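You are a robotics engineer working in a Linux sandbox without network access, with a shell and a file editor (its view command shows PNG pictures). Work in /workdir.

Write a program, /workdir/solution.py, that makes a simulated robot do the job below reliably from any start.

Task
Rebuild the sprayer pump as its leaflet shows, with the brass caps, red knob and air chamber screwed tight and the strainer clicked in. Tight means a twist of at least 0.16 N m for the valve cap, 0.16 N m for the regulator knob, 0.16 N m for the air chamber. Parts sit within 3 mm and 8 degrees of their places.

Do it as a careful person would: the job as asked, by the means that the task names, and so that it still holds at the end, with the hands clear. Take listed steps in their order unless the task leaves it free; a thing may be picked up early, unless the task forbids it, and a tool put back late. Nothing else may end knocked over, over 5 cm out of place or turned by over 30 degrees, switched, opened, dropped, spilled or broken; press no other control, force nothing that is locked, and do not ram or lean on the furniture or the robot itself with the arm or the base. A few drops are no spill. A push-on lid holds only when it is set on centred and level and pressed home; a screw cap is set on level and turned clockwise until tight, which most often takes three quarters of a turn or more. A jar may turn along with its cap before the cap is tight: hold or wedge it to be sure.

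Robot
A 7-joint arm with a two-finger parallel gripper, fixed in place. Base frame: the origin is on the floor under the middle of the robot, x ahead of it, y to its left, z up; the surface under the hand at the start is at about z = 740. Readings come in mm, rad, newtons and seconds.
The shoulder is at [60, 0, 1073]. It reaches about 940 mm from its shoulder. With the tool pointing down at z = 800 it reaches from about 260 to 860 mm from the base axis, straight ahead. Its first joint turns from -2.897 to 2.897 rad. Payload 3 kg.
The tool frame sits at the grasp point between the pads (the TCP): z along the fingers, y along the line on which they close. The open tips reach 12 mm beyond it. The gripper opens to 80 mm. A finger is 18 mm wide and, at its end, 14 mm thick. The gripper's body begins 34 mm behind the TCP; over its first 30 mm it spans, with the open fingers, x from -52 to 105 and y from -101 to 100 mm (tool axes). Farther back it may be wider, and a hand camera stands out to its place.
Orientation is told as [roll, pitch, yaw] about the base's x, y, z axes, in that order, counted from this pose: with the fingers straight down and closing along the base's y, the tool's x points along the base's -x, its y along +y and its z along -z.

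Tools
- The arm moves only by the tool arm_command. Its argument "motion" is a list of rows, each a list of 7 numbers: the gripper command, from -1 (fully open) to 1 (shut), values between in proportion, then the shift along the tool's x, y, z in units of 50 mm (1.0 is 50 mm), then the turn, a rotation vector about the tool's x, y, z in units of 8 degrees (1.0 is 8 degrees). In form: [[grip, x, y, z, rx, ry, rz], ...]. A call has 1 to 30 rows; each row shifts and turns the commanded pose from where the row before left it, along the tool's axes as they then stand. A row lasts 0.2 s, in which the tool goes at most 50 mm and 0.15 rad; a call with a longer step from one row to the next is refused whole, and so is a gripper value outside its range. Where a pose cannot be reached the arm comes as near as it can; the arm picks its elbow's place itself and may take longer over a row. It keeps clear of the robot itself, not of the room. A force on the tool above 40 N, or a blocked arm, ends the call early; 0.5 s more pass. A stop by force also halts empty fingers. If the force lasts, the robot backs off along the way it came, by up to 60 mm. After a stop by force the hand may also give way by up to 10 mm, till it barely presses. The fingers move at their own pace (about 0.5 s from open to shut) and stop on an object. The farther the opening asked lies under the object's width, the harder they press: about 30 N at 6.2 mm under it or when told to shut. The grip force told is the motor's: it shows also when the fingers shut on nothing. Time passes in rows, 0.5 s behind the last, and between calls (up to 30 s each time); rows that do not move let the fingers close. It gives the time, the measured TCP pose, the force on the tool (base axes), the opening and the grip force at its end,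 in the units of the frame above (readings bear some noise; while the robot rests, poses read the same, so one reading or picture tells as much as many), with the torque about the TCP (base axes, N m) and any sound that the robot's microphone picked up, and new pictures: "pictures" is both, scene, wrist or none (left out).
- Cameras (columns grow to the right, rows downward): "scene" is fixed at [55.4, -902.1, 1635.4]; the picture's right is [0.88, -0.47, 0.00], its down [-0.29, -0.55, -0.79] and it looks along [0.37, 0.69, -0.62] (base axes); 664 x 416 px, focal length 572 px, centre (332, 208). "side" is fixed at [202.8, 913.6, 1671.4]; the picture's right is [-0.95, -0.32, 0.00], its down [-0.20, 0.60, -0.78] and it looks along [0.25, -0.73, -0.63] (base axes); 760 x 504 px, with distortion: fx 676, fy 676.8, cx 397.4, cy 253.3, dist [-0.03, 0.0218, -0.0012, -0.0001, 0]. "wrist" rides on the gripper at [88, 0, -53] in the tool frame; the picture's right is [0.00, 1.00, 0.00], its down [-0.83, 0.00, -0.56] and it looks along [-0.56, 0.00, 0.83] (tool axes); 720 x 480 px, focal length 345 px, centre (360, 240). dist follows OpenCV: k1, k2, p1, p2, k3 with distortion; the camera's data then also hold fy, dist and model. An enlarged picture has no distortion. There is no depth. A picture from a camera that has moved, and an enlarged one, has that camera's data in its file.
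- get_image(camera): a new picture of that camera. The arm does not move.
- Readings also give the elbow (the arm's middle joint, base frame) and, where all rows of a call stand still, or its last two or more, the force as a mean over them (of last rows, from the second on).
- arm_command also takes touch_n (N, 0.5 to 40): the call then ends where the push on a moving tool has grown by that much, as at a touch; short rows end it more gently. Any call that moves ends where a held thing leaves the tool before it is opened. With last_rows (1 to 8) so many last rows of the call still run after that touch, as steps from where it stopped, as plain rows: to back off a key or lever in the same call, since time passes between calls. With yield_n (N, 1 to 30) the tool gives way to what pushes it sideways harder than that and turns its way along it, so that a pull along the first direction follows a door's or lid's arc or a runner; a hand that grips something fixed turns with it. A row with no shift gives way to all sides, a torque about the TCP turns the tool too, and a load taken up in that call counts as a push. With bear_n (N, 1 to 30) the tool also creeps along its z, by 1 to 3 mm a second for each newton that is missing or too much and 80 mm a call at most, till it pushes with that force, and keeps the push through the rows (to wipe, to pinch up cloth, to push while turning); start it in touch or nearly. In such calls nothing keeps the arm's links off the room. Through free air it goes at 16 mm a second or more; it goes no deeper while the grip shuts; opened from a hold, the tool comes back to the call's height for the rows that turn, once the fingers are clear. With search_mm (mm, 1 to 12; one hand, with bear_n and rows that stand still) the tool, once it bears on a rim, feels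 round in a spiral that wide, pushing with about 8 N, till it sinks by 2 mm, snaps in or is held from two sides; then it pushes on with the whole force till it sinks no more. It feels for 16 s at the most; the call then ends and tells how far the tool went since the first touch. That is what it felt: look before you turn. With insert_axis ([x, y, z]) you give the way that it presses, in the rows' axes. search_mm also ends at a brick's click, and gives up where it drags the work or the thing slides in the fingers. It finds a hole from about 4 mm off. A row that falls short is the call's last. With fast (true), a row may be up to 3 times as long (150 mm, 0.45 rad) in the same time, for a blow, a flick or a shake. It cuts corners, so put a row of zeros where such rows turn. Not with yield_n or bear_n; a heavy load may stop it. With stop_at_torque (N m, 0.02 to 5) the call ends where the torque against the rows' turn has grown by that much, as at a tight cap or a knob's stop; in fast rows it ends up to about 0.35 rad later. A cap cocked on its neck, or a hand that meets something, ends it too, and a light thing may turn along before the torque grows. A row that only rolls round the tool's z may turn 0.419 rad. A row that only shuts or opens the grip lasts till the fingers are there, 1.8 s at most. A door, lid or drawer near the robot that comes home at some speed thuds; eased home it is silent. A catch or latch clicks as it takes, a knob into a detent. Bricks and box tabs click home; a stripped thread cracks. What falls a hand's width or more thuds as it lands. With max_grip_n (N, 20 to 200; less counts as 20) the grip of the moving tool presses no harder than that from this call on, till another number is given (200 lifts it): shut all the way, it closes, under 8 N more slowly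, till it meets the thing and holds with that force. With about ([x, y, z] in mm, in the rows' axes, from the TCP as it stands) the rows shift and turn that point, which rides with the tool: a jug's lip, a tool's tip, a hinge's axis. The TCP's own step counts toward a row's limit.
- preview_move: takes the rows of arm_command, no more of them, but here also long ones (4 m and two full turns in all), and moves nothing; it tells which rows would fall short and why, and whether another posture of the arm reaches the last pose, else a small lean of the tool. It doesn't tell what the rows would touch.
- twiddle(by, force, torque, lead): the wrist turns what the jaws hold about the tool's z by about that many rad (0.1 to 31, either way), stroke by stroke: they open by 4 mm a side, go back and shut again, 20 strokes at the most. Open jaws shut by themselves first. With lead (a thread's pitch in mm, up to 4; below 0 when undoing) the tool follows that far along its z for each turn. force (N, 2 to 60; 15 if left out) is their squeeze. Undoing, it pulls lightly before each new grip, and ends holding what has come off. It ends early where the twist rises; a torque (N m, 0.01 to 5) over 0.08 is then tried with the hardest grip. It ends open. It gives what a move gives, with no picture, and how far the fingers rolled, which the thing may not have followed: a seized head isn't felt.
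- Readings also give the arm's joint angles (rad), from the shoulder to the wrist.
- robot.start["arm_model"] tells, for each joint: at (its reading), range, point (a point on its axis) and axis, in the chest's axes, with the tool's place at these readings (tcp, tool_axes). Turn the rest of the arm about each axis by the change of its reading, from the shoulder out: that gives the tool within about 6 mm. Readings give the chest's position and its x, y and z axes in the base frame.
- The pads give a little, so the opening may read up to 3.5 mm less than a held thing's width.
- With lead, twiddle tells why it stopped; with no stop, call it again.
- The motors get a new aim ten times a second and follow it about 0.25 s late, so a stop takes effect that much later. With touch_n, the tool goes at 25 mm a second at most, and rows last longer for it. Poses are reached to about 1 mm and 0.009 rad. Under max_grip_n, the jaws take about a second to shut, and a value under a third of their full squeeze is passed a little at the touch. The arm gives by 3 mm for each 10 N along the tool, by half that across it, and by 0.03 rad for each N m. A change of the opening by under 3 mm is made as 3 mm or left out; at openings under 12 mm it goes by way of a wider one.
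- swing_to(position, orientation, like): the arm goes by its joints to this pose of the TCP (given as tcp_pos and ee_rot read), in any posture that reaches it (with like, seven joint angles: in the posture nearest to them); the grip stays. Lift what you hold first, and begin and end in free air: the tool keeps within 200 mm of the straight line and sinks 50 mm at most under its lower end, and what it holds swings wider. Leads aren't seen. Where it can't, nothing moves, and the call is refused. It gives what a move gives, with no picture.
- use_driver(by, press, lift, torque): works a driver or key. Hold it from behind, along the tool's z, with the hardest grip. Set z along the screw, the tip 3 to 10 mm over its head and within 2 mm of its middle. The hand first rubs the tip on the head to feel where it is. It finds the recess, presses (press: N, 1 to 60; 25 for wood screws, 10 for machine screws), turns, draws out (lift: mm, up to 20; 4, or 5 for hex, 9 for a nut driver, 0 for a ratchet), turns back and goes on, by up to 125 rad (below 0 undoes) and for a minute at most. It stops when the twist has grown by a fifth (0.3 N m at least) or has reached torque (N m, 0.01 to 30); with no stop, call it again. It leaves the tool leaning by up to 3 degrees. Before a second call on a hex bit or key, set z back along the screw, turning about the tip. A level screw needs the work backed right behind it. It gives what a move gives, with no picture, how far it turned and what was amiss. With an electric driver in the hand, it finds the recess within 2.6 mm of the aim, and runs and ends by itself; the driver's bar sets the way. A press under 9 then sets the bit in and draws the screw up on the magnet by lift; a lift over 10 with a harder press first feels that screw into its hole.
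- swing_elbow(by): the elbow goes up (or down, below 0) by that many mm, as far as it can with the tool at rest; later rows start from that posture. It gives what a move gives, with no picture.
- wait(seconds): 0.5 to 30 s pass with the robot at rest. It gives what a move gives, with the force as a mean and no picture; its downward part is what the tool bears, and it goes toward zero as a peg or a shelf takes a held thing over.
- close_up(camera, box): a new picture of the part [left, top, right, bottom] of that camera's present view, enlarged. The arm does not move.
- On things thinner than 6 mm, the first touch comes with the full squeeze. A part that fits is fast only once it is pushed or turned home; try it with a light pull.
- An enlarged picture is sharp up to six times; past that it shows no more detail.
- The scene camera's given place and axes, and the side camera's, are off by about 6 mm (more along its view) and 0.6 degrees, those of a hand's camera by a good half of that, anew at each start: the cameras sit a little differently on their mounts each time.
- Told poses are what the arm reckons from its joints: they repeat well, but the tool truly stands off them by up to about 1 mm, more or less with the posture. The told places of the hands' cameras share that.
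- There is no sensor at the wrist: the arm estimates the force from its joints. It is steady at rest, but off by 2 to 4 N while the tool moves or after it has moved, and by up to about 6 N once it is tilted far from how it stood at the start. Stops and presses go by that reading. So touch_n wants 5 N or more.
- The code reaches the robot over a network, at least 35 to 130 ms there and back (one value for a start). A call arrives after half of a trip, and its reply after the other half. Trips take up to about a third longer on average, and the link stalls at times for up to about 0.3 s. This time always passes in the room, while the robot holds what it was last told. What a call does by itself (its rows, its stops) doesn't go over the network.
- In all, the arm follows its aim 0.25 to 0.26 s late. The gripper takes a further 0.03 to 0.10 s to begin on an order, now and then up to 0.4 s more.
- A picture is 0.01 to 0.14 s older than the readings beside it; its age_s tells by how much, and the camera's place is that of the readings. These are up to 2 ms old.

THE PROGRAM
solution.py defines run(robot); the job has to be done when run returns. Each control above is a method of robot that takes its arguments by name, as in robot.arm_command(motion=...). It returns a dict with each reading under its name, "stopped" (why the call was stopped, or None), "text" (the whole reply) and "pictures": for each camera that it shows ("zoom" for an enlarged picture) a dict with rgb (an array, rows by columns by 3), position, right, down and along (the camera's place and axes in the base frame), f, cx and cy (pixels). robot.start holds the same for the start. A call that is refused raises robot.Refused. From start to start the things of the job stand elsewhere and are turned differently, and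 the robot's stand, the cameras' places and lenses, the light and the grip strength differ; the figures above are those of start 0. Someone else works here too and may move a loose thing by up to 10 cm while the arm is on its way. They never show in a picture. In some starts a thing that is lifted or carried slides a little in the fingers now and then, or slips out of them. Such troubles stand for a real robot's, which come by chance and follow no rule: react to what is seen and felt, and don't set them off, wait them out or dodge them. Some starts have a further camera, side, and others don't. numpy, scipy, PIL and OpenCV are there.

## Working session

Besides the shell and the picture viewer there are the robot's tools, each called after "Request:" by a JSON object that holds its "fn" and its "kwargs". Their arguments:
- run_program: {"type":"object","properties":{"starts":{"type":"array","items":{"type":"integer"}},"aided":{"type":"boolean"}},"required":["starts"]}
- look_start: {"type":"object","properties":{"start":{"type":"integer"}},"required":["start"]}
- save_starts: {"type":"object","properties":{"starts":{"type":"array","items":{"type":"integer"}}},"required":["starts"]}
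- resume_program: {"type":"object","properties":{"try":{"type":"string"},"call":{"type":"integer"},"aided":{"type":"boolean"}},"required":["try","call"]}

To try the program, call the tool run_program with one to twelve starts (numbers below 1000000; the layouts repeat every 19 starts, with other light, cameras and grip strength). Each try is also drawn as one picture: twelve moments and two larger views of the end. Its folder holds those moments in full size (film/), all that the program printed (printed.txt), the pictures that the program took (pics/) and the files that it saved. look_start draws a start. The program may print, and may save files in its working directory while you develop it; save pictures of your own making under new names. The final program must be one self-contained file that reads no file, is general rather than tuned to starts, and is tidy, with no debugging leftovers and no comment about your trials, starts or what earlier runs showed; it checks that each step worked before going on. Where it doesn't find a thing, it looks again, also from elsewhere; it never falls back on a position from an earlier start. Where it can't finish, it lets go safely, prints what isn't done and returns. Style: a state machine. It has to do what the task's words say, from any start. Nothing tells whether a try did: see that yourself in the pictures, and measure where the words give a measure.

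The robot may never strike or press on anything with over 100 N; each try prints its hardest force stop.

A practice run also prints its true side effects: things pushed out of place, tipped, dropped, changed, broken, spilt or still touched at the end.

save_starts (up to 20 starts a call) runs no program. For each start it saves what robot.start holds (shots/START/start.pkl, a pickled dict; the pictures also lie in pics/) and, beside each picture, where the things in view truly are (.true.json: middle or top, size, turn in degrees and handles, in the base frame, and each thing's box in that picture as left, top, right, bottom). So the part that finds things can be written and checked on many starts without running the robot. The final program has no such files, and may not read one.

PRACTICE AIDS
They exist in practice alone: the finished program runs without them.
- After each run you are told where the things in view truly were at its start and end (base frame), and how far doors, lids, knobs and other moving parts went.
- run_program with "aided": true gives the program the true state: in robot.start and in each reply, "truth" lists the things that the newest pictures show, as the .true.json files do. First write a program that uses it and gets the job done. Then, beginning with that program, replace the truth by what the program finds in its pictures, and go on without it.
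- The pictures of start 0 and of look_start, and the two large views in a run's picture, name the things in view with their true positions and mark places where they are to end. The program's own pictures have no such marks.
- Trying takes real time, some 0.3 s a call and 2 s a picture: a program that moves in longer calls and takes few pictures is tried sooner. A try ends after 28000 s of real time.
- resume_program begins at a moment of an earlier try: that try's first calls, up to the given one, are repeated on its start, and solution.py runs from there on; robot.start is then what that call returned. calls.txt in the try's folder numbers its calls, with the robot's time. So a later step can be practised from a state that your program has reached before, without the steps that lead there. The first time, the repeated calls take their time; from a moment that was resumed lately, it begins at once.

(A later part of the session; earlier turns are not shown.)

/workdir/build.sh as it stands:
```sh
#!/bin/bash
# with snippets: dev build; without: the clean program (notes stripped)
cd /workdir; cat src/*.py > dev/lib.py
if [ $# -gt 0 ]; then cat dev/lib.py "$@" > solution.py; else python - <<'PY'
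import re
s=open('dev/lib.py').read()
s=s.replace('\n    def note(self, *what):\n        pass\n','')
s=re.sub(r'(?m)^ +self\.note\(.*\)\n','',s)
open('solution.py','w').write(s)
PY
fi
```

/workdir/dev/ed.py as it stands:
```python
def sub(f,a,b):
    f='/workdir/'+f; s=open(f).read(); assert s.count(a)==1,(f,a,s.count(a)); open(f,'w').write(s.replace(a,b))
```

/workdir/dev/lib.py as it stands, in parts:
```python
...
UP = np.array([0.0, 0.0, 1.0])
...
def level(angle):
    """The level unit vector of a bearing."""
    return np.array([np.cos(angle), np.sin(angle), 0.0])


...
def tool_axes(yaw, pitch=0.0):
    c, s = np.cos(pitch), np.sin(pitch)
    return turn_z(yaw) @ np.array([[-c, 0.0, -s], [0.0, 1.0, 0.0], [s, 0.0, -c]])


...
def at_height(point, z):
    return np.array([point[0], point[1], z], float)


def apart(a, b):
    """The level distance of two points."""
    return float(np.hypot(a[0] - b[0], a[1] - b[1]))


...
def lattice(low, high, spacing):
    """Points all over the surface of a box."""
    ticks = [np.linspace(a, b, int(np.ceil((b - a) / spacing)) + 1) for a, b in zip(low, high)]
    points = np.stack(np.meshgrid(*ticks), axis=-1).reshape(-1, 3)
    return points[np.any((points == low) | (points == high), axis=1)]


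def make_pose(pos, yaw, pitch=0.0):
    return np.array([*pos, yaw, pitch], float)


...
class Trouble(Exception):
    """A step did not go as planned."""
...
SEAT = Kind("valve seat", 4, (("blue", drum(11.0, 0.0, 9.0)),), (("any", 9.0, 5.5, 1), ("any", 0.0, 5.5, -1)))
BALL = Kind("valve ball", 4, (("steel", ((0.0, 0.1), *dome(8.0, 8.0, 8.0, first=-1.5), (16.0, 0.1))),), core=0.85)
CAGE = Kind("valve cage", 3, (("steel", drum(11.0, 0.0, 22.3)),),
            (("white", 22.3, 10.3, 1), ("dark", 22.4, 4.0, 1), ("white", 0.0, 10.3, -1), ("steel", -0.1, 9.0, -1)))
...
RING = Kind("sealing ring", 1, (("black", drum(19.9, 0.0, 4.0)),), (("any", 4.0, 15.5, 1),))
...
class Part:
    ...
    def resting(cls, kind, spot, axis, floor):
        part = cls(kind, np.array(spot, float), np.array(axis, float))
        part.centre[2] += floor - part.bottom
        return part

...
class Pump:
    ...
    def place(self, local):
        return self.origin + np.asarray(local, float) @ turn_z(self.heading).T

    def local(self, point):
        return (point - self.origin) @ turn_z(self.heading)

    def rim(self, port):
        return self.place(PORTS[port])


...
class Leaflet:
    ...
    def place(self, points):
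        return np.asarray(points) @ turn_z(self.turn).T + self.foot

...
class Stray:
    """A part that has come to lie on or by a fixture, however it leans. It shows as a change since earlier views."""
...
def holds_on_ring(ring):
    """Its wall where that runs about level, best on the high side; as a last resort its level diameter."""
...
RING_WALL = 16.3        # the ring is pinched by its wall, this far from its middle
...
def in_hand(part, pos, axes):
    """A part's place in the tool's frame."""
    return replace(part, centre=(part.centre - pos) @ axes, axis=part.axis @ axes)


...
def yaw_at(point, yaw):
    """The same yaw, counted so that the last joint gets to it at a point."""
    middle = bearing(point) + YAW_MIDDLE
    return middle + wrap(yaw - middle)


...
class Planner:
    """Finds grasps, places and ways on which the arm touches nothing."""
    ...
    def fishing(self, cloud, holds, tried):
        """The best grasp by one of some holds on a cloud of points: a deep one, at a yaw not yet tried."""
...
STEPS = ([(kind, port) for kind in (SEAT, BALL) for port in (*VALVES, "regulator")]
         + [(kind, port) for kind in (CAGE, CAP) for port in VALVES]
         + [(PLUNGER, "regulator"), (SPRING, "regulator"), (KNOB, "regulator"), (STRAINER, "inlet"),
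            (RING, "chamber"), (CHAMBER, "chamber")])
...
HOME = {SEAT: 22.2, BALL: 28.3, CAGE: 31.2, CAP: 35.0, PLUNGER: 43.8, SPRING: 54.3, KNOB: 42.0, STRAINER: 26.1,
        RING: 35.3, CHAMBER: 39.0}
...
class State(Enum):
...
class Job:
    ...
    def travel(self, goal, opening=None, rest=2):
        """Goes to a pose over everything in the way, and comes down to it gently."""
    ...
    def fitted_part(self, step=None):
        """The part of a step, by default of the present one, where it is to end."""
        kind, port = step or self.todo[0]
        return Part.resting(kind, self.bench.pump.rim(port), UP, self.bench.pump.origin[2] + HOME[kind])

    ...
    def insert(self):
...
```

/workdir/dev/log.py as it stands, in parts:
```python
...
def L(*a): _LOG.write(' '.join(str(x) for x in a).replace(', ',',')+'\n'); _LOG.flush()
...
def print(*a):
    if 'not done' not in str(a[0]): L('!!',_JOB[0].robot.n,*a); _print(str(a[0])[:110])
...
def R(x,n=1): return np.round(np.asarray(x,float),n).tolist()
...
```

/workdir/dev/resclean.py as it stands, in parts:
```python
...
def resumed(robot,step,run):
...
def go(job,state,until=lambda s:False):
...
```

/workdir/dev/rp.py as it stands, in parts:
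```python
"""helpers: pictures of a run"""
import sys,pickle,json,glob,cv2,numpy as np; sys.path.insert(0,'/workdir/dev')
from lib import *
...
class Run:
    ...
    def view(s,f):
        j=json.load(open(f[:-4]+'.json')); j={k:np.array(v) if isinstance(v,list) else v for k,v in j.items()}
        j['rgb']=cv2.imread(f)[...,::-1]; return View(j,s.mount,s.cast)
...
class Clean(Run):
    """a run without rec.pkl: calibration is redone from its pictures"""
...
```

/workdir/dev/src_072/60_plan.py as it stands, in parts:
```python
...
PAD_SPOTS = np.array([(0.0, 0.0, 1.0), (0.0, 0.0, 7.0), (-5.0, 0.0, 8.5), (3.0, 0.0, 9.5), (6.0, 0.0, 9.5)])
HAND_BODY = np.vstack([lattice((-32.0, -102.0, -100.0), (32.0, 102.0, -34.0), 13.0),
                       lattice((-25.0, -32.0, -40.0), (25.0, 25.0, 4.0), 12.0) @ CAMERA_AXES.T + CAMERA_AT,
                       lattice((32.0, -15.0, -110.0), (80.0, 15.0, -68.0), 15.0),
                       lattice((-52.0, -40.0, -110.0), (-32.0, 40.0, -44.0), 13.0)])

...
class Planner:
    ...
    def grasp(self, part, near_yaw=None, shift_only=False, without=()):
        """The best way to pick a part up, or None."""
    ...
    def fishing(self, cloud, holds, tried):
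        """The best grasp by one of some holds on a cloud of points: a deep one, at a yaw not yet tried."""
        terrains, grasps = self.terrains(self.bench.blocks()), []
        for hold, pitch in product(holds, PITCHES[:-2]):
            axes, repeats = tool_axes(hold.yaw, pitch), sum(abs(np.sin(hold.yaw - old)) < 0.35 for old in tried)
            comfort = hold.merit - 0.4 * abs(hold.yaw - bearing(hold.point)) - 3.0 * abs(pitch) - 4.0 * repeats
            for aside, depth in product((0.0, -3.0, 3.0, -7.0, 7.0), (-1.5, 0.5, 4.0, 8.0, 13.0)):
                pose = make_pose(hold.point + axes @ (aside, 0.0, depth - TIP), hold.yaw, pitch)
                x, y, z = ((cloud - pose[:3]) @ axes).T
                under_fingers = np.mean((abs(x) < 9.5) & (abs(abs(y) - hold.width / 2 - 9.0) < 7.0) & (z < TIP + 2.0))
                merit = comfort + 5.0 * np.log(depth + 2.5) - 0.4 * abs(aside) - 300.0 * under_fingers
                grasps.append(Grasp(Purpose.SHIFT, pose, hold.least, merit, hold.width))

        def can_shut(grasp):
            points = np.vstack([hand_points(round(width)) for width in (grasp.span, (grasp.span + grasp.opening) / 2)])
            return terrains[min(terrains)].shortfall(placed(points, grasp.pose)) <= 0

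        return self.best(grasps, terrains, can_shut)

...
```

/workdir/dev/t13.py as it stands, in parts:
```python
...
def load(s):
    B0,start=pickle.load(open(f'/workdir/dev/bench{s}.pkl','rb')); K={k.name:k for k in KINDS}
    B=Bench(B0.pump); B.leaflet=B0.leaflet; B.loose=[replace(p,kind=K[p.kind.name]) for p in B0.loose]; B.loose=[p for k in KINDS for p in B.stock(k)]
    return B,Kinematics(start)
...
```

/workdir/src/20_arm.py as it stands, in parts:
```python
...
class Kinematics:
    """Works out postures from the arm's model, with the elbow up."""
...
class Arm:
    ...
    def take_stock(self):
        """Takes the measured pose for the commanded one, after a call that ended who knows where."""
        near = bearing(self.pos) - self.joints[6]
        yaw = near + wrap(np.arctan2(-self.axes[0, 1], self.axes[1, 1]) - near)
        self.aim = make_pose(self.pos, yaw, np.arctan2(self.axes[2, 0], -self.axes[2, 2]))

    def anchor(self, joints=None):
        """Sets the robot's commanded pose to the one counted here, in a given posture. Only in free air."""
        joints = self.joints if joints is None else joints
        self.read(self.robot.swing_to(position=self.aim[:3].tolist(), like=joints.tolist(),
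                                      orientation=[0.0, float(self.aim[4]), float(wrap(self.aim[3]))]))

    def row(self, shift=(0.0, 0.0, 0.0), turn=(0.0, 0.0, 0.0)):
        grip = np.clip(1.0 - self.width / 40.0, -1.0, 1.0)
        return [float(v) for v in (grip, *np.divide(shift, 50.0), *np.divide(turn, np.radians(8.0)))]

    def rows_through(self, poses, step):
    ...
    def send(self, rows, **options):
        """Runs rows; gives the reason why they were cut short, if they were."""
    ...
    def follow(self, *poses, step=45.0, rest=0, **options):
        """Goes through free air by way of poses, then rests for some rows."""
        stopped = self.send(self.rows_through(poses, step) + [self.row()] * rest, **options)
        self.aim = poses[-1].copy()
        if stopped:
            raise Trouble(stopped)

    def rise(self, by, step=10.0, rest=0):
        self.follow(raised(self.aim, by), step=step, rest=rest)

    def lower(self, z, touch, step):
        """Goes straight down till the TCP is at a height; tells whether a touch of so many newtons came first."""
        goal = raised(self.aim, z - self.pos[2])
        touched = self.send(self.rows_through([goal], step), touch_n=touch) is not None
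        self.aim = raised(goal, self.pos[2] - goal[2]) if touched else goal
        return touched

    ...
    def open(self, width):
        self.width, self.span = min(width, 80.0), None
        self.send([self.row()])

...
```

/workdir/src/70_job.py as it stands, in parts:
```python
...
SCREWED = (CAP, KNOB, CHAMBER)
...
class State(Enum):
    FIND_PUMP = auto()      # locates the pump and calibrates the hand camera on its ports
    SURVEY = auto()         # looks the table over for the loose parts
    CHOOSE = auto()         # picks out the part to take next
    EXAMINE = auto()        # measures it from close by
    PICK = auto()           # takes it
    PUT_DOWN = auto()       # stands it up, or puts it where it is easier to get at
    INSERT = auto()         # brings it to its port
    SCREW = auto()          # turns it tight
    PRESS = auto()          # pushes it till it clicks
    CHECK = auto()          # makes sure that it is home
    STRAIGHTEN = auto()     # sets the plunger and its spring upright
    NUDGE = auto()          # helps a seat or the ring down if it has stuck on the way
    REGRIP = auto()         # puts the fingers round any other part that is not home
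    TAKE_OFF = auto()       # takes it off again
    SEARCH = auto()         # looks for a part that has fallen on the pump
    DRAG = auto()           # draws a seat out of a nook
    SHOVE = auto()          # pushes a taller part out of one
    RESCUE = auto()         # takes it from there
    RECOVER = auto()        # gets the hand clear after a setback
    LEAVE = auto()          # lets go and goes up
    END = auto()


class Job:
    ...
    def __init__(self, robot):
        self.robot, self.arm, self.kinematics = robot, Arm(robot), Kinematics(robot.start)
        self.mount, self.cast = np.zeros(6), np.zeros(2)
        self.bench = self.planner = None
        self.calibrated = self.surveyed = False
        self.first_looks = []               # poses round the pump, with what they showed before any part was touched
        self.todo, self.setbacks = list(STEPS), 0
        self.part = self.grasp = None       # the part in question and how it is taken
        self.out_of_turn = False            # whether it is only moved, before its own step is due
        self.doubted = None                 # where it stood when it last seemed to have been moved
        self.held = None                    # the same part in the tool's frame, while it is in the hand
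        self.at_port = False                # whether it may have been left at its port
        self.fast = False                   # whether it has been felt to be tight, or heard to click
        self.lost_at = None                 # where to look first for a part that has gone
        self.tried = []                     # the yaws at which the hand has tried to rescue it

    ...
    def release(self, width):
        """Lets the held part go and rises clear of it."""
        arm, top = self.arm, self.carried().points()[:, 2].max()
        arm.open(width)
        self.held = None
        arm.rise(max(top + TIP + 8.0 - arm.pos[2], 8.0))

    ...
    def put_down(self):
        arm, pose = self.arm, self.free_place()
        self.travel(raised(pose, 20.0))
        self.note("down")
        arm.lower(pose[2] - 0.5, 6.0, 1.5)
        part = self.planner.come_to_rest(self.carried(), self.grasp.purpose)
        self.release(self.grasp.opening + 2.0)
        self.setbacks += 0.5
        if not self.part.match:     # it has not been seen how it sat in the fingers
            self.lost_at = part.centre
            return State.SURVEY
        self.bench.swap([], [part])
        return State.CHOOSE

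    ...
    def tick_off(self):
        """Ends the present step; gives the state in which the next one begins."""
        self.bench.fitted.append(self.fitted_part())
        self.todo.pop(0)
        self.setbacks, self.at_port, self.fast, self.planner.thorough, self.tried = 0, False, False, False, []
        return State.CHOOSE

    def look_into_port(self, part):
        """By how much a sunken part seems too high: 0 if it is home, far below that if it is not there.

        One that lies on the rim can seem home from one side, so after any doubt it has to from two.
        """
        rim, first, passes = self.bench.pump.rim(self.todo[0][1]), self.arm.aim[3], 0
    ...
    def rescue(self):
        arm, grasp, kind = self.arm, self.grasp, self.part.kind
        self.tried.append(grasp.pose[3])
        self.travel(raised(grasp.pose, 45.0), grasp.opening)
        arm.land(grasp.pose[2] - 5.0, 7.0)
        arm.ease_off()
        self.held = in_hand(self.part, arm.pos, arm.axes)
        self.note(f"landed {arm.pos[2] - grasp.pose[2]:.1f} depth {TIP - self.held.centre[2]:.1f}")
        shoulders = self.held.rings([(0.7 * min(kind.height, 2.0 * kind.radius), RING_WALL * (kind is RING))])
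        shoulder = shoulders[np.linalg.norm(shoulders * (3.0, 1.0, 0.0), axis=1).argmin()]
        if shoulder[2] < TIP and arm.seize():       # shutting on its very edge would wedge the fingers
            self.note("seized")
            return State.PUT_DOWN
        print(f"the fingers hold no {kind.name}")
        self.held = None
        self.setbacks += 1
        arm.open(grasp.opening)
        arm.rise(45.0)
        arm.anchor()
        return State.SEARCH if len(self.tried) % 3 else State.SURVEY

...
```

```bash
cd /workdir && cat > dev/t63.py <<'E'
import sys,time; sys.path.insert(0,'dev')
from rp import *
r=Clean('072_start141'); b=r.bench; pump=b.pump
st=pickle.load(open('shots/0/start.pkl','rb')); K=Kinematics(st); P=Planner(K,b); P.thorough=True
def fitted(step):
    kind,port=step; return Part.resting(kind,pump.rim(port),UP,pump.origin[2]+HOME[kind])
b.fitted=[fitted(s) for s in STEPS[:-2]]
own=[f for f in r.files if '/000_' not in f]
bef=[r.view(f) for f in own[1:8:2]]
rings=[]
for ns in ((904,906,909,912),(925,927,930,933),(994,996,999,1002)):
    try: views=[r.view(r.d+f'/pics/{n}_wrist.png') for n in ns]
    except Exception as e: print(e); continue
    S=Stray(RING,bef,views,b); c=S.cloud(); rings.append(S.ring(c.mean(axis=0)))
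rings+=[Part(RING,pump.place(p),UP) for p in ((0,31,23),(3,45,23),(-3,-31,23),(0,-50,23),(0,70,23))]
for ring in rings:
    print('ring',pump.local(ring.centre).round(1),ring.axis.round(2))
    cloud=ring.rings([(2.0,15.7),(2.0,19.7)],72); tried=[]
    for i in range(2):
        t=time.time(); g=P.fishing(cloud,holds_on_ring(ring),tried)
        if g is None: print('  NONE'); break
        tried+=[g.pose[3]]*3
        held=in_hand(ring,g.pose[:3],tool_axes(*g.pose[3:]))
        sh=held.rings([(0.7*4,RING_WALL)]); s=sh[np.linalg.norm(sh*(3,1,0),axis=1).argmin()]
        print('  ',pump.local(g.pose[:3]).round(1),g.pose[3:].round(2),'span',g.span,'open',g.opening,'merit',round(g.merit,1),'shoulder',s.round(1),round(time.time()-t),'s')
E
timeout 550 python dev/t63.py; sed -n 1,145p src/50_bench.py | sed -n 1,75p
```

```text
ring [ 3.  24.3 27.7] [0.1  0.29 0.95]
   [ 0.8  8.7 45.6] [ 0.  -0.2] span 4.0 open 17 merit 2.7 shoulder [-0.2  0.2 12.8] 12 s
   [ 0.8  8.7 45.6] [ 0.  -0.2] span 4.0 open 17 merit -9.3 shoulder [-0.2  0.2 12.8] 12 s
ring [ 3.1 24.2 27.4] [0.09 0.27 0.96]
   [ 3.3  8.2 46.9] [-0.17 -0.3 ] span 4.0 open 17 merit -0.4 shoulder [ 1.   1.4 15.2] 12 s
   [ 3.3  8.2 46.9] [-0.17 -0.3 ] span 4.0 open 17 merit -12.4 shoulder [ 1.   1.4 15.2] 12 s
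ring [ 3.3 23.9 27.7] [0.06 0.28 0.96]
   [ 1.   8.5 46.2] [-0.17 -0.2 ] span 4.0 open 17 merit 1.5 shoulder [-0.3  0.5 13.5] 12 s
   [ 1.   8.5 46.2] [-0.17 -0.2 ] span 4.0 open 17 merit -10.5 shoulder [-0.3  0.5 13.5] 13 s
ring [ 0. 31. 23.] [0. 0. 1.]
  NONE
ring [ 3. 45. 23.] [0. 0. 1.]
  NONE
ring [ -3. -31.  23.] [0. 0. 1.]
   [ -2.9 -47.5  36.2] [ 0.17 -0.2 ] span 4.0 open 17 merit 1.7 shoulder [-0.2  0.  12.7] 8 s
   [ -2.9 -47.5  36.2] [ 0.17 -0.2 ] span 4.0 open 17 merit -10.3 shoulder [-0.2  0.  12.7] 8 s
ring [ -0. -50.  23.] [0. 0. 1.]
   [  1.6 -66.9  35.7] [-0.17 -0.2 ] span 4.0 open 17 merit 4.5 shoulder [ 0.7  1.2 12. ] 8 s
   [  1.6 -66.9  35.7] [-0.17 -0.2 ] span 4.0 open 17 merit -7.5 shoulder [ 0.7  1.2 12. ] 11 s
ring [ 0. 70. 23.] [0. 0. 1.]
  NONE


CLOSE_TRUST = 1.1       # only a look from close by earns a part more trust than this


class Terrain:
    """The heights of all that stands on the table, widened by a margin."""
    CORNER, SIZE = np.array([-600.0, -800.0]), (1600, 1100)

    def __init__(self, pump, blocks, margin, floor=1.2):
        self.pump = pump
        self.heights = np.full(self.SIZE, floor, np.float32)
        for block in sorted(blocks, key=lambda b: b.top):
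            paint(self.heights, block.points(margin)[:24, :2] - self.CORNER, float(max(block.top + margin, floor)))

    def depths(self, points):
        """How far under its surface each point lies."""
        local = self.pump.local(points)
        columns, rows = np.round(np.clip(local[:, :2] - self.CORNER, 0, np.subtract(self.SIZE[::-1], 1))).astype(int).T
        return self.heights[rows, columns] - local[:, 2]

    def shortfall(self, points):
        """By how much points must be raised to be clear; 0 or less if they are."""
        return float(self.depths(points).max())

    def hides(self, points, eye):
        """For each point, whether it stands between that and an eye."""
        ways = (eye - points) / (eye[2] - points[:, 2:])
        return np.any([self.depths(points + ways * rise) > 0 for rise in np.arange(4.0, 90.0, 5.0)], axis=0)


@dataclass
class Bench:
    """What is known of the table: the pump, the parts fitted to it and the loose ones."""
    pump: Pump
    leaflet: Leaflet = field(default_factory=Leaflet)
    loose: list = field(default_factory=list)
    fitted: list = field(default_factory=list)
    refuted: list = field(default_factory=list)     # parts that a close look did not find where they seemed to be
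    upset: set = field(default_factory=set)         # kinds of which a part has been out of the hand's control

    def blocks_of(self, part):
        blocks, axis = [], part.axis @ turn_z(self.pump.heading)
        for _, profile in part.kind.pieces:
            low, high, radius = profile[0][0], profile[-1][0], max(r for _, r in profile)
            middle = self.pump.local(part.at((low + high) / 2))
            top = self.pump.local(part.rings(profile, 16))[:, 2].max()
            run = np.hypot(*axis[:2]) * (high - low) / 2
            rounding = radius * abs(axis[2])
            blocks.append(Block(middle[:2], (run, radius - rounding), rounding, top, turn=np.arctan2(axis[1], axis[0])))
        return blocks

    def blocks(self, without=()):
        parts = [block for part in self.loose + self.fitted if part not in without for block in self.blocks_of(part)]
        return FIXTURES + OTHER_JOBS + self.leaflet.blocks() + parts

    def terrain(self, margin, without=()):
        return Terrain(self.pump, self.blocks(without), margin)

    def airway(self):
        """The terrain for travel, which also keeps over loose parts that are not where they were seen."""
        return Terrain(self.pump, self.blocks(), margin=12.0, floor=49.0)

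    def sight(self, view, opening):
        """A view in which all but the loose parts is accounted for."""
        sight = Sight(view, opening)
        for block in FIXTURES:
            if block.colours:
                sight.ignore(self.pump.place(block.points()), block.colours)
        for part in self.fitted:
            sight.ignore(part.points())
        for points in [self.leaflet.points()] + [block.points() for block in OTHER_JOBS[:2]]:
            sight.hidden |= sight.covered(self.pump.place(points), 1.5)
        spots = self.pump.local(view.on_plane(view.grid(), self.pump.origin[2]))[..., :2]
        sight.hidden |= np.any((spots < TABLE_AREA[0]) | (spots > TABLE_AREA[1]), axis=-1)
```

```bash
cd /workdir && cat > dev/res9.py <<'E'
def run(robot):
    job=resumed(robot,(RING,'chamber'),'072_start141'); arm=job.arm; pump=job.bench.pump
    for y,z,pitch in ((62,37,0.0),(62,44,0.0),(-20,45,0.0)):
        x0=-5 if y>0 else -12
        job.travel(make_pose(pump.place((x0,y,110)),pump.heading,pitch),0.0)
        t=arm.lower(pump.origin[2]+z,5.0,2.0); L('down',t,R(pump.local(arm.pos)),R(arm.force,0))
        if not t:
            s=arm.send(arm.rows_through([arm.aim+(*level(pump.heading)*10,0,0)],0.7),touch_n=5.0); arm.take_stock(); L('side',bool(s),R(pump.local(arm.pos)),R(arm.force,0))
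            arm.follow(arm.aim-(*level(pump.heading)*2,0,0))
        arm.rise(70); arm.anchor()
E
./build.sh dev/log.py dev/resclean.py dev/res9.py
```

```text
(no output)
```

Request:
{"fn": "resume_program", "kwargs": {"try": "072_start141", "call": 841}}

```text
start 141: the program ran to its end; ended at 1594 s after 21 calls; force stops 0; side effects: none; picture: runs/081_start141/film.png
truly, at the start (base frame, mm): valve seat middle [575.0, 302.0, 744.0], turned 104.0 degrees; valve ball middle [511.0, -45.0, 748.0], turned 85.0 degrees; valve seat middle [696.0, 333.0, 744.0], turned -82.0 degrees; valve ball middle [539.0, 23.0, 748.0], turned 8.0 degrees; valve seat middle [543.0, 85.0, 744.0], turned 33.0 degrees; valve ball middle [712.0, 228.0, 748.0], turned 95.0 degrees; valve seat middle [505.0, 315.0, 744.0], turned -68.0 degrees; valve ball middle [538.0, 130.0, 748.0], turned 11.0 degrees; valve cage middle [590.0, 181.0, 751.0], turned -85.0 degrees; valve cage middle [401.0, 241.0, 751.0], turned 20.0 degrees; valve cage middle [738.0, 151.0, 751.0], turned 20.0 degrees; regulator plunger middle [504.0, 215.0, 754.0], turned -74.0 degrees; regulator spring middle [874.0, 210.0, 751.0], turned -172.0 degrees; sealing ring middle [680.0, -235.0, 757.0], turned -90.0 degrees; valve cap middle [776.0, 81.0, 751.0], turned 49.0 degrees; valve cap middle [606.0, -289.0, 751.0], turned -112.0 degrees
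truly, at the end (base frame, mm): sealing ring middle [667.0, -35.0, 767.0], turned -74.0 degrees; valve cap middle [630.0, 4.0, 786.0], turned 44.0 degrees; valve cap middle [630.0, -60.0, 786.0], turned -120.0 degrees; valve cap middle [630.0, -124.0, 786.0], turned -141.0 degrees; regulator knob middle [698.0, 12.0, 802.0], turned 151.0 degrees; air chamber middle [724.0, -330.0, 762.0], turned 167.0 degrees; inlet strainer middle [698.0, -132.0, 792.0], turned -85.0 degrees; sprayer pump leaflet middle [924.0, -60.0, 873.0], turned -90.0 degrees
```

```bash
cd /workdir && cut -c1-160 runs/081_start141/log.txt
```

```text
down True [-5.5,61.5,36.8] [-0.0,0.0,3.0]
down False [-4.7,62.1,43.5] [1.0,1.0,4.0]
side True [-1.5,62.0,43.8] [-1.0,1.0,2.0]
down True [-11.8,-19.3,69.3] [-1.0,1.0,5.0]
```

```bash
cd /workdir && cat > dev/res9.py <<'E'
def run(robot):
    job=resumed(robot,(RING,'chamber'),'072_start141'); arm=job.arm; pump=job.bench.pump
    for y,z,pitch,yaw in ((62,44,0.0,0),(62,39.5,0.0,0),(62,35,-0.1,0),(62,36,-0.2,0),(62,44,0.0,np.pi),(62,34.5,0.0,np.pi)):
        try:
            job.travel(make_pose(pump.place((-5.5,y,110)),pump.heading+yaw,pitch),0.0)
            t=arm.lower(pump.origin[2]+z,8.0,2.0); L(y,z,pitch,yaw,'down',t,R(pump.local(arm.pos)),R(arm.force,0))
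            if not t:
                s=arm.send(arm.rows_through([arm.aim+(*level(pump.heading)*9,0,0)],0.7)+[arm.row()],touch_n=8.0); arm.take_stock(); L('side',bool(s),R(pump.local(arm.pos)),R(arm.force,0))
                arm.follow(arm.aim-(*level(pump.heading)*2,0,0))
            arm.rise(70); arm.anchor()
        except Trouble as e: L(e); arm.take_stock()
E
./build.sh dev/log.py dev/resclean.py dev/res9.py
```

```text
(no output)
```

Request:
{"fn": "resume_program", "kwargs": {"try": "072_start141", "call": 841}}

```text
start 141: the program ran to its end; ended at 1657 s after 48 calls; force stops 1, the hardest at 46 N; side effects: none; picture: runs/082_start141/film.png
truly, at the start (base frame, mm): valve seat middle [575.0, 302.0, 744.0], turned 104.0 degrees; valve ball middle [511.0, -45.0, 748.0], turned 85.0 degrees; valve seat middle [696.0, 333.0, 744.0], turned -82.0 degrees; valve ball middle [539.0, 23.0, 748.0], turned 8.0 degrees; valve seat middle [543.0, 85.0, 744.0], turned 33.0 degrees; valve ball middle [712.0, 228.0, 748.0], turned 95.0 degrees; valve seat middle [505.0, 315.0, 744.0], turned -68.0 degrees; valve ball middle [538.0, 130.0, 748.0], turned 11.0 degrees; valve cage middle [590.0, 181.0, 751.0], turned -85.0 degrees; valve cage middle [401.0, 241.0, 751.0], turned 20.0 degrees; valve cage middle [738.0, 151.0, 751.0], turned 20.0 degrees; regulator plunger middle [504.0, 215.0, 754.0], turned -74.0 degrees; regulator spring middle [874.0, 210.0, 751.0], turned -172.0 degrees; sealing ring middle [680.0, -235.0, 757.0], turned -90.0 degrees; valve cap middle [776.0, 81.0, 751.0], turned 49.0 degrees; valve cap middle [606.0, -289.0, 751.0], turned -112.0 degrees
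truly, at the end (base frame, mm): sealing ring middle [667.0, -35.0, 767.0], turned -74.0 degrees; valve cap middle [630.0, 4.0, 786.0], turned 44.0 degrees; valve cap middle [630.0, -60.0, 786.0], turned -120.0 degrees; valve cap middle [630.0, -124.0, 786.0], turned -141.0 degrees; regulator knob middle [698.0, 12.0, 802.0], turned 151.0 degrees; air chamber middle [724.0, -330.0, 762.0], turned 167.0 degrees; inlet strainer middle [698.0, -132.0, 792.0], turned -85.0 degrees; sprayer pump leaflet middle [924.0, -60.0, 873.0], turned -90.0 degrees
```

```bash
cd /workdir && cut -c1-160 runs/082_start141/log.txt
```

```text
62 44 0.0 0 down False [-5.5,61.6,46.2] [-1.0,0.0,2.0]
side True [1.6,61.7,46.9] [-1.0,-1.0,2.0]
62 39.5 0.0 0 down False [-5.3,61.7,41.2] [-1.0,2.0,2.0]
side True [-2.0,61.5,41.6] [-2.0,1.0,4.0]
62 35 -0.1 0 down False [-5.6,62.1,34.0] [-1.0,2.0,4.0]
side True [-4.4,62.2,34.1] [-2.0,1.0,3.0]
  #23 arm_command stopped in row 4: the force on the tool passed its limit at 46 N (the readings are from after the stop); the c {}
stopped in row 4: the force on the tool passed its limit at 46 N (the readings are from after the stop); the commanded pose is now the measured one
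62 36 -0.2 0 down False [-5.5,62.2,36.8] [-1.0,2.0,1.0]
side False [3.3,61.5,36.9] [0.0,2.0,2.0]
62 44 0.0 3.141592653589793 down False [-5.8,62.0,43.6] [0.0,1.0,2.0]
side True [-1.5,62.0,43.6] [-1.0,1.0,1.0]
62 34.5 0.0 3.141592653589793 down False [-5.2,61.9,33.4] [-2.0,0.0,3.0]
side True [-2.7,61.7,34.1] [-1.0,-0.0,2.0]
```

```bash
cd /workdir; python - <<'E'
import sys; sys.path.insert(0,'dev')
from ed import sub
sub('src/60_plan.py','''HAND_BODY = np.vstack([lattice((-32.0, -102.0, -100.0), (32.0, 102.0, -34.0), 13.0),
''','''HAND_BODY = np.vstack([lattice((-20.0, -102.0, -34.0), (20.0, 102.0, -34.0), 13.0),
                       lattice((-32.0, -102.0, -100.0), (32.0, 102.0, -46.0), 13.0),
''')
sub('src/60_plan.py','''lattice((-52.0, -40.0, -110.0), (-32.0, 40.0, -44.0), 13.0)])''','''lattice((-52.0, -40.0, -110.0), (-26.0, 40.0, -44.0), 13.0)])''')
sub('src/60_plan.py','''a deep one, at a yaw not yet tried."""''','''a deep one, unlike the poses already tried."""''')
sub('src/60_plan.py','''            axes, repeats = tool_axes(hold.yaw, pitch), sum(abs(np.sin(hold.yaw - old)) < 0.35 for old in tried)
''','''            axes = tool_axes(hold.yaw, pitch)
            repeats = sum(abs(np.sin(hold.yaw - old[3])) < 0.35 and apart(hold.point, old) < 20.0 for old in tried)
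''')
sub('src/70_job.py','self.tried.append(grasp.pose[3])','self.tried.append(grasp.pose)')
sub('src/70_job.py','# the yaws at which the hand has tried','# the poses in which the hand has tried')
sub('dev/t63.py','tried+=[g.pose[3]]*3','tried+=[g.pose]*2')
sub('dev/t63.py',',(925,927,930,933),(994,996,999,1002)',',(925,927,930,933),(881,884,887,890)')
E
./build.sh; timeout 570 python dev/t63.py
```

```text
ring [ 3.  24.3 27.7] [0.1  0.29 0.95]
   [ 0.8  8.7 45.6] [ 0.  -0.2] span 4.0 open 17 merit 2.7 shoulder [-0.2  0.2 12.8] 10 s
   [-0.1 39.9 36.3] [ 0.  -0.2] span 4.0 open 17 merit 0.9 shoulder [-0.2  0.2 12.8] 10 s
ring [ 3.1 24.2 27.4] [0.09 0.27 0.96]
   [ 0.1 39.9 36.3] [ 0.  -0.2] span 4.0 open 17 merit 0.9 shoulder [-0.2  0.2 12.8] 11 s
   [ 3.3  8.2 46.9] [-0.17 -0.3 ] span 4.0 open 17 merit -0.4 shoulder [ 1.   1.4 15.2] 11 s
ring [ 3.  20.6 29.7] [-0.14  0.37  0.92]
   [-2.   4.5 47.4] [0.16 0.  ] span 4.0 open 20 merit 9.0 shoulder [-0.8  1.5 11.7] 11 s
   [ 2.9 35.8 35.2] [3.3 0.1] span 4.0 open 17 merit 3.8 shoulder [ 0.2 -0.  10.7] 8 s
ring [ 0. 31. 23.] [0. 0. 1.]
   [ 0.3 47.3 36.8] [ 0.  -0.2] span 4.0 open 17 merit 0.6 shoulder [-0.3 -0.3 13.3] 9 s
   [ 0.3 47.3 36.8] [ 0.  -0.2] span 4.0 open 17 merit -7.4 shoulder [-0.3 -0.3 13.3] 8 s
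ring [ 3. 45. 23.] [0. 0. 1.]
   [ 0.4 61.3 36.2] [-0.  -0.2] span 4.0 open 17 merit 1.8 shoulder [-0.2  0.  12.7] 13 s
   [ 0.4 61.3 36.2] [-0.  -0.2] span 4.0 open 17 merit -6.2 shoulder [-0.2  0.  12.7] 15 s
ring [ -3. -31.  23.] [0. 0. 1.]
   [ -0.2 -47.1  34.5] [3.32 0.  ] span 4.0 open 17 merit 6.5 shoulder [ 0.   0.  10.7] 15 s
   [ -0.2 -47.1  34.5] [3.32 0.  ] span 4.0 open 17 merit -1.5 shoulder [ 0.   0.  10.7] 13 s
ring [ -0. -50.  23.] [0. 0. 1.]
   [ -2.9 -66.   34.5] [2.97 0.  ] span 4.0 open 17 merit 6.6 shoulder [-0.   0.  10.7] 15 s
   [  0.2 -33.4  34.5] [3.32 0.  ] span 4.0 open 12 merit 2.2 shoulder [ 0.2  0.3 10.7] 18 s
ring [ 0. 70. 23.] [0. 0. 1.]
   [-1.4 53.7 36.4] [3.14 0.1 ] span 4.0 open 17 merit 0.8 shoulder [ 0.1  0.  12.7] 16 s
   [ 0.3 86.3 36.8] [ 0.  -0.2] span 4.0 open 17 merit 0.6 shoulder [-0.3 -0.3 13.3] 16 s
```

```bash
cd /workdir && cat > dev/res6.py <<'E'
PATIENCE=8
def run(robot):
    job=resumed(robot,(RING,'chamber'),'072_start141'); job.part=job.fitted_part(); job.bench.upset.add(RING); job.setbacks=1
    insert=job.insert; SPOTS=[(0,33),(2,55),(0,-30),(0,74),(8,22),(-2,-68),(0,3),(12,40)]
    def f():
        arm=job.arm; pump=job.bench.pump
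        if job.todo[0][0] is RING and SPOTS:
            spot=pump.place((*SPOTS.pop(0),0)); yaw=yaw_at(spot,pump.heading)
            pose=make_pose(at_height(spot-tool_axes(yaw)@job.held.centre,815),yaw)
            job.travel(pose); job.setbacks=0; job.tried=[]; arm.open(16); arm.rise(60)
            L(f'INJECT #{job.robot.n}',R(pump.local(spot),0))
            raise Trouble('the part has slipped out of the fingers')
        return insert()
    job.insert=f
    go(job,State.SEARCH)
E
./build.sh dev/log.py dev/resclean.py dev/res6.py
```

```text
(no output)
```

Request:
{"fn": "resume_program", "kwargs": {"try": "072_start141", "call": 841, "aided": true}}

```text
start 141: the program ran to its end; ended at 2525 s after 564 calls; force stops 1, the hardest at 43 N; side effects: none; picture: runs/083_start141/film.png
truly, at the start (base frame, mm): valve seat middle [575.0, 302.0, 744.0], turned 104.0 degrees; valve ball middle [511.0, -45.0, 748.0], turned 85.0 degrees; valve seat middle [696.0, 333.0, 744.0], turned -82.0 degrees; valve ball middle [539.0, 23.0, 748.0], turned 8.0 degrees; valve seat middle [543.0, 85.0, 744.0], turned 33.0 degrees; valve ball middle [712.0, 228.0, 748.0], turned 95.0 degrees; valve seat middle [505.0, 315.0, 744.0], turned -68.0 degrees; valve ball middle [538.0, 130.0, 748.0], turned 11.0 degrees; valve cage middle [590.0, 181.0, 751.0], turned -85.0 degrees; valve cage middle [401.0, 241.0, 751.0], turned 20.0 degrees; valve cage middle [738.0, 151.0, 751.0], turned 20.0 degrees; regulator plunger middle [504.0, 215.0, 754.0], turned -74.0 degrees; regulator spring middle [874.0, 210.0, 751.0], turned -172.0 degrees; sealing ring middle [680.0, -235.0, 757.0], turned -90.0 degrees; valve cap middle [776.0, 81.0, 751.0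], turned 49.0 degrees; valve cap middle [606.0, -289.0, 751.0], turned -112.0 degrees
truly, at the end (base frame, mm): sealing ring middle [523.0, -72.0, 760.0], turned 157.0 degrees; valve cap middle [630.0, 4.0, 786.0], turned 43.0 degrees; valve cap middle [630.0, -60.0, 786.0], turned -120.0 degrees; valve cap middle [630.0, -124.0, 786.0], turned -141.0 degrees; regulator knob middle [698.0, 12.0, 802.0], turned 151.0 degrees; air chamber middle [724.0, -330.0, 762.0], turned 167.0 degrees; inlet strainer middle [698.0, -132.0, 792.0], turned -85.0 degrees; sprayer pump leaflet middle [924.0, -60.0, 873.0], turned -90.0 degrees
the fingers hold no sealing ring
INSERT: the part has slipped out of the fingers
the fingers hold no sealing ring
INSERT: stopped in row 6: the force on the tool changed by as much as was asked; the commanded pose now lies o
INSERT: the part has slipped out of the fingers
the sealing ring is not at its port
INSERT: stopped in row 7: the force on the tool changed by as much as was asked; the commanded pose now lies o
INSERT: the part has slipped out of the fingers
INSERT: the part has slipped out of the fingers
INSERT: the part has slipped out of the fingers
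the sealing ring is not at its port
CHOOSE: no sealing ring is in sight
the sealing ring is not at its port
CHOOSE: no sealing ring is in sight
the sealing ring is not at its port
```

```bash
cd /workdir && grep -E "INJECT|!!|ringfit|plan|landed|seized|limit|search|touch " runs/083_start141/log.txt | cut -c1-140
```

```text
1567s #10 ring search (1597,[5,22,24]) truth[([3,25,27],12)]
1567s #10 ring ringfit [3.2,24.3,27.8] tilt 17
1567s #10 ring plan at[1.0,9.0,46.0] y-0.0 p-0.2 w4 o17
1595s #16 ring landed 0.5 depth -6.8 z786.4 o17.2 F[-1.0,1.0,2.0]
!! 16 the fingers hold no sealing ring
1615s #30 ring search (1615,[4,22,24]) truth[([3,25,27],12)]
1615s #30 ring ringfit [3.2,24.2,27.7] tilt 16
1615s #30 ring plan at[0.0,40.0,37.0] y-0.0 p-0.2 w4 o17
1643s #36 ring landed -1.9 depth 4.5 z774.9 o16.6 F[-0.0,2.0,3.0]
1648s #39 ring seized z794.4 o5.8 F[-1.0,2.0,1.0]
INJECT #74 [-0.0,33.0,0.0]
!! 74 INSERT: the part has slipped out of the fingers
1722s #91 ring search (1110,[1,33,22]) truth[([2,33,23],0)]
1722s #91 ring ringfit [1.7,32.5,22.7] tilt 1
1722s #91 ring plan at[-1.0,49.0,36.0] y-0.0 p-0.2 w4 o17
1751s #97 ring landed -1.0 depth -0.2 z774.8 o17.2 F[-2.0,-1.0,4.0]
  #98 arm_command stopped in row 1: the force on the tool passed its limit at 43 N (the readings are from after the stop); the c {}
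!! 99 the fingers hold no sealing ring
1773s #113 ring search (1167,[-8,33,23]) truth[([-3,32,23],0)]
1773s #113 ring ringfit [-3.3,30.8,23.9] tilt 5
1773s #113 ring plan at[1.0,47.0,36.0] y-0.0 p-0.2 w4 o12
1800s #119 ring landed -0.7 depth 1.4 z775.8 o12.5 F[-2.0,0.0,5.0]
1805s #122 ring seized z795.1 o3.2 F[-2.0,2.0,1.0]
!! 152 INSERT: stopped in row 6: the force on the tool changed by as much as was asked; the commanded pose now lies on the row's line,as far
INJECT #186 [-0.0,-30.0,0.0]
!! 186 INSERT: the part has slipped out of the fingers
!! 196 the sealing ring is not at its port
1928s #210 ring search (663,[2,-28,21]) truth[([1,-32,23],0)]
1928s #210 ring ringfit [1.3,-31.5,22.0] tilt 3
1928s #210 ring plan at[-0.0,-48.0,35.0] y-0.0 p-0.1 w4 o17
1955s #216 ring landed -1.0 depth 0.0 z774.2 o16.7 F[-1.0,0.0,4.0]
1960s #219 ring seized z793.6 o5.9 F[-0.0,1.0,0.0]
!! 252 INSERT: stopped in row 7: the force on the tool changed by as much as was asked; the commanded pose now lies on the row's line,as far
INJECT #281 [8.0,22.0,0.0]
!! 281 INSERT: the part has slipped out of the fingers
2071s #298 ring search (1239,[-6,32,22]) truth[([-2,31,23],0)]
2071s #298 ring ringfit [-1.5,29.9,24.3] tilt 7
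2071s #298 ring plan at[-3.0,46.0,36.0] y3.1 p0.1 w4 o17
2102s #305 ring landed -1.8 depth 2.3 z774.2 o17.3 F[-1.0,1.0,1.0]
2107s #308 ring seized z793.5 o5.9 F[-1.0,1.0,1.0]
INJECT #338 [-2.0,-68.0,0.0]
!! 338 INSERT: the part has slipped out of the fingers
2178s #355 ring search (633,[-6,-64,32]) truth[([-9,-70,40],73)]
2178s #355 ring ringfit [-8.8,-69.2,40.7] tilt 75
2178s #355 ring plan at[-2.0,-71.0,40.0] y-0.2 p0.0 w8 o52
2196s #360 ring landed -5.1 depth 18.1 z774.7 o51.8 F[-3.0,1.0,2.0]
2202s #363 ring seized z794.8 o17.2 F[-1.0,-1.0,1.0]
INJECT #398 [0.0,3.0,0.0]
!! 398 INSERT: the part has slipped out of the fingers
!! 408 the sealing ring is not at its port
2287s #422 ring search (1395,[-9,16,34]) truth[([-7,15,39],64)]
2287s #422 ring ringfit [-6.4,15.2,38.5] tilt 66
2287s #422 ring plan at[1.0,6.0,55.0] y-0.3 p0.0 w4 o24
2305s #427 ring landed -6.1 depth 1.1 z789.5 o23.8 F[-2.0,1.0,1.0]
2310s #430 ring seized z809.0 o4.7 F[2.0,3.0,-3.0]
2346s #453 ring search None truth[([-141,-12,20],90)]
!! 491 CHOOSE: no sealing ring is in sight
!! 501 the sealing ring is not at its port
2444s #512 ring search None truth[([-141,-12,20],90)]
!! 550 CHOOSE: no sealing ring is in sight
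!! 560 the sealing ring is not at its port
```

```bash
cd /workdir; python - <<'E'
import sys; sys.path.insert(0,'dev')
from ed import sub
sub('src/70_job.py','''        self.release(self.grasp.opening + 2.0)
''','''        if part.kind is RING and not self.part.match:       # it may stand on its edge, so it is tipped over
            arm.open(20.0)
            arm.follow(arm.aim + (*tool_axes(pose[3])[:, 1] * 18.0, 0.0, 0.0), step=4.0, rest=3)
        self.release(self.grasp.opening + 2.0)
''')
sub('dev/res6.py','[(0,33),(2,55),(0,-30),(0,74),(8,22),(-2,-68),(0,3),(12,40)]','[(0,3),(0,-3),(3,0),(-2,-68),(0,4),(15,-25),(14,25)]')
sub('dev/res6.py','815)','825)')
E
./build.sh dev/log.py dev/resclean.py dev/res6.py; timeout 560 python dev/t42.py 5 25 all | tail -12 | cut -c1-200
```

```text
bad 0 of 25
```

Request:
{"fn": "resume_program", "kwargs": {"try": "072_start141", "call": 841, "aided": true}}

```text
start 141: the program ran to its end; ended at 2004 s after 228 calls; force stops 0; side effects: none; picture: runs/084_start141/film.png
truly, at the start (base frame, mm): valve seat middle [575.0, 302.0, 744.0], turned 104.0 degrees; valve ball middle [511.0, -45.0, 748.0], turned 85.0 degrees; valve seat middle [696.0, 333.0, 744.0], turned -82.0 degrees; valve ball middle [539.0, 23.0, 748.0], turned 8.0 degrees; valve seat middle [543.0, 85.0, 744.0], turned 33.0 degrees; valve ball middle [712.0, 228.0, 748.0], turned 95.0 degrees; valve seat middle [505.0, 315.0, 744.0], turned -68.0 degrees; valve ball middle [538.0, 130.0, 748.0], turned 11.0 degrees; valve cage middle [590.0, 181.0, 751.0], turned -85.0 degrees; valve cage middle [401.0, 241.0, 751.0], turned 20.0 degrees; valve cage middle [738.0, 151.0, 751.0], turned 20.0 degrees; regulator plunger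 middle [504.0, 215.0, 754.0], turned -74.0 degrees; regulator spring middle [874.0, 210.0, 751.0], turned -172.0 degrees; sealing ring middle [680.0, -235.0, 757.0], turned -90.0 degrees; valve cap middle [776.0, 81.0, 751.0], turned 49.0 degrees; valve cap middle [606.0, -289.0, 751.0], turned -112.0 degrees
truly, at the end (base frame, mm): sealing ring middle [525.0, -6.0, 742.0], turned 135.0 degrees; valve cap middle [630.0, 4.0, 786.0], turned 44.0 degrees; valve cap middle [630.0, -60.0, 786.0], turned -108.0 degrees; valve cap middle [630.0, -124.0, 786.0], turned -141.0 degrees; regulator knob middle [698.0, 12.0, 802.0], turned 151.0 degrees; air chamber middle [724.0, -330.0, 762.0], turned 167.0 degrees; inlet strainer middle [698.0, -132.0, 792.0], turned -85.0 degrees; sprayer pump leaflet middle [924.0, -60.0, 873.0], turned -90.0 degrees
INSERT: the part has slipped out of the fingers
the sealing ring is not at its port
the fingers hold no sealing ring
PUT_DOWN: the part has slipped out of the fingers
the fingers hold no sealing ring
CHOOSE: no sealing ring is in sight
the sealing ring is not at its port
```

```bash
cd /workdir && grep -E "INJECT|!!|plan|landed|seized|limit|search|touch | down " runs/084_start141/log.txt | grep -v slipped | cut -c1-130
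```

```text
1567s #10 ring search (1611,[5,22,24]) truth[([3,25,27],12)]
1567s #10 ring plan at[2.0,40.0,35.0] y-3.0 p0.1 w4 o12
1605s #17 ring landed -1.1 depth 5.7 z773.9 o12.2 F[1.0,0.0,2.0]
1610s #20 ring seized z792.2 o6.0 F[-4.0,4.0,-1.0]
1622s #26 ring down o5.9 fit[0.7,0.8] 0.11 sh0.62 co0.27 truth([3.3,-0.9,9.1],21)
INJECT #61 [0.0,3.0,0.0]
!! 71 the sealing ring is not at its port
1710s #85 ring search (1418,[-4,16,28]) truth[([-1,16,32],28)]
1710s #85 ring plan at[-0.0,1.0,46.0] y-0.0 p-0.2 w4 o20
1738s #91 ring landed -2.3 depth 0.3 z783.5 o20.4 F[-1.0,1.0,1.0]
!! 94 the fingers hold no sealing ring
1762s #108 ring search (1221,[-0,19,25]) truth[([0,19,28],16)]
1762s #108 ring plan at[0.0,2.0,45.0] y-0.0 p-0.2 w4 o20
1794s #114 ring landed -3.9 depth -0.7 z781.6 o20.4 F[-1.0,2.0,1.0]
1799s #117 ring seized z800.6 o3.8 F[2.0,2.0,-4.0]
1821s #133 ring search (1309,[1,54,28]) truth[([3,56,30],157)]
1821s #133 ring plan at[0.0,70.0,40.0] y-0.0 p-0.2 w4 o17
1850s #139 ring landed -2.4 depth 7.0 z777.6 o17.2 F[1.0,2.0,1.0]
!! 142 the fingers hold no sealing ring
!! 183 CHOOSE: no sealing ring is in sight
!! 193 the sealing ring is not at its port
1956s #204 ring search (1382,[3,53,30]) truth[([3,55,32],150)]
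1956s #204 ring plan at[-1.0,70.0,37.0] y-0.0 p-0.2 w4 o17
1978s #210 ring landed -1.7 depth 8.0 z775.9 o16.9 F[-2.0,1.0,-0.0]
1982s #213 ring seized z795.1 o6.4 F[-1.0,2.0,-1.0]
1992s #219 ring down o6.4 fit[1.1,1.2] 0.38 sh0.35 co0.44 truth([1.5,-1.4,2.2],151)
```

```bash
cd /workdir; python - <<'E'
import sys; sys.path.insert(0,'dev')
from ed import sub
sub('src/70_job.py','''        self.setbacks, self.at_port, self.fast, self.planner.thorough, self.tried = 0, False, False, False, []
        return State.CHOOSE
''','''        self.setbacks, self.at_port, self.fast, self.planner.thorough, self.tried = 0, False, False, False, []
        for part in self.bench.fitted * bool(self.todo):
            if np.allclose(part.centre, self.fitted_part().centre):     # it is only to be tightened again
                self.bench.fitted.remove(part)
                self.part, self.at_port = part, True
                return State.REGRIP
        return State.CHOOSE
''')
sub('src/70_job.py','''        self.tried.append(grasp.pose)
''','''        self.tried.append(grasp.pose)
        if len(self.todo) > 1:      # the fingers may loosen what is screwed on beside them, so that is done again
            self.todo[1:1] = [step for step in STEPS if step[0] in SCREWED and step not in self.todo
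                              and apart(self.fitted_part(step).centre, grasp.pose) < 45.0 + grasp.opening / 2]
''')
sub('src/70_job.py','# puts the fingers round any other part that is not home','# puts the fingers round any other part that is not home, or may have come loose')
E
python - <<'E'
import json,glob
f=sorted(glob.glob('/workdir/shots/0/pics/*wrist*.true.json'))[0]; d=json.load(open(f)); print(str(d)[:400])
E
cat > dev/turns.py <<'E'

# ---- measures how the screwed parts are turned after each step
def turns(job):
    tick=job.tick_off
    def f():
        if job.todo[0][0] not in (SEAT,BALL,CAGE):
            T={}
            for cam in ('scene','wrist'):
                job.robot.get_image(camera=cam)
                for t in job.robot.truth:
                    for i,s in enumerate([s for s in STEPS if s[0] in SCREWED]):
                        if np.linalg.norm(np.array(t['centre'])-job.fitted_part(s).centre)<4 and t['name']==s[0].name: T[i]=t.get('turn',t.get('yaw'))
            L('TURNS after',job.todo[0][0].name,sorted(T.items()))
        return tick()
    job.tick_off=f
setup=turns
E
python - <<'E'
import sys; sys.path.insert(0,'/workdir/dev')
from ed import sub
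sub('/workdir/dev/res6.py','[(0,3),(0,-3),(3,0),(-2,-68),(0,4),(15,-25),(14,25)]','[(0,3),(0,-3),(-2,-68),(14,25)]')
sub('/workdir/dev/res6.py','PATIENCE=8\n','')
sub('/workdir/dev/res6.py','    job.insert=f\n','    job.insert=f; turns(job)\n')
E
./build.sh dev/log.py dev/resclean.py dev/turns.py dev/res6.py
```

```text
{'time_s': 0.0, 'things': [{'name': 'valve seat', 'centre': [767.0, -125.0, 744.0], 'size': [22.0, 22.0, 9.0], 'yaw': 46.0, 'tilt': 0, 'foot_top_z': [740.0, 749.0], 'box': [153, 303, 169, 315]}, {'name': 'valve ball', 'centre': [550.0, 207.0, 748.0], 'size': [16.0, 16.0, 16.0], 'yaw': 165.0, 'tilt': 0, 'foot_top_z': [740.0, 756.0], 'box': [354, 187, 367, 199]}, {'name': 'valve seat', 'centre': [82Traceback (most recent call last):
  File "<stdin>", line 3, in <module>
  File "/workdir/dev/ed.py", line 2, in sub
    f='/workdir/'+f; s=open(f).read(); assert s.count(a)==1,(f,a,s.count(a)); open(f,'w').write(s.replace(a,b))
                       ~~~~^^^
FileNotFoundError: [Errno 2] No such file or directory: '/workdir//workdir/dev/res6.py'
```

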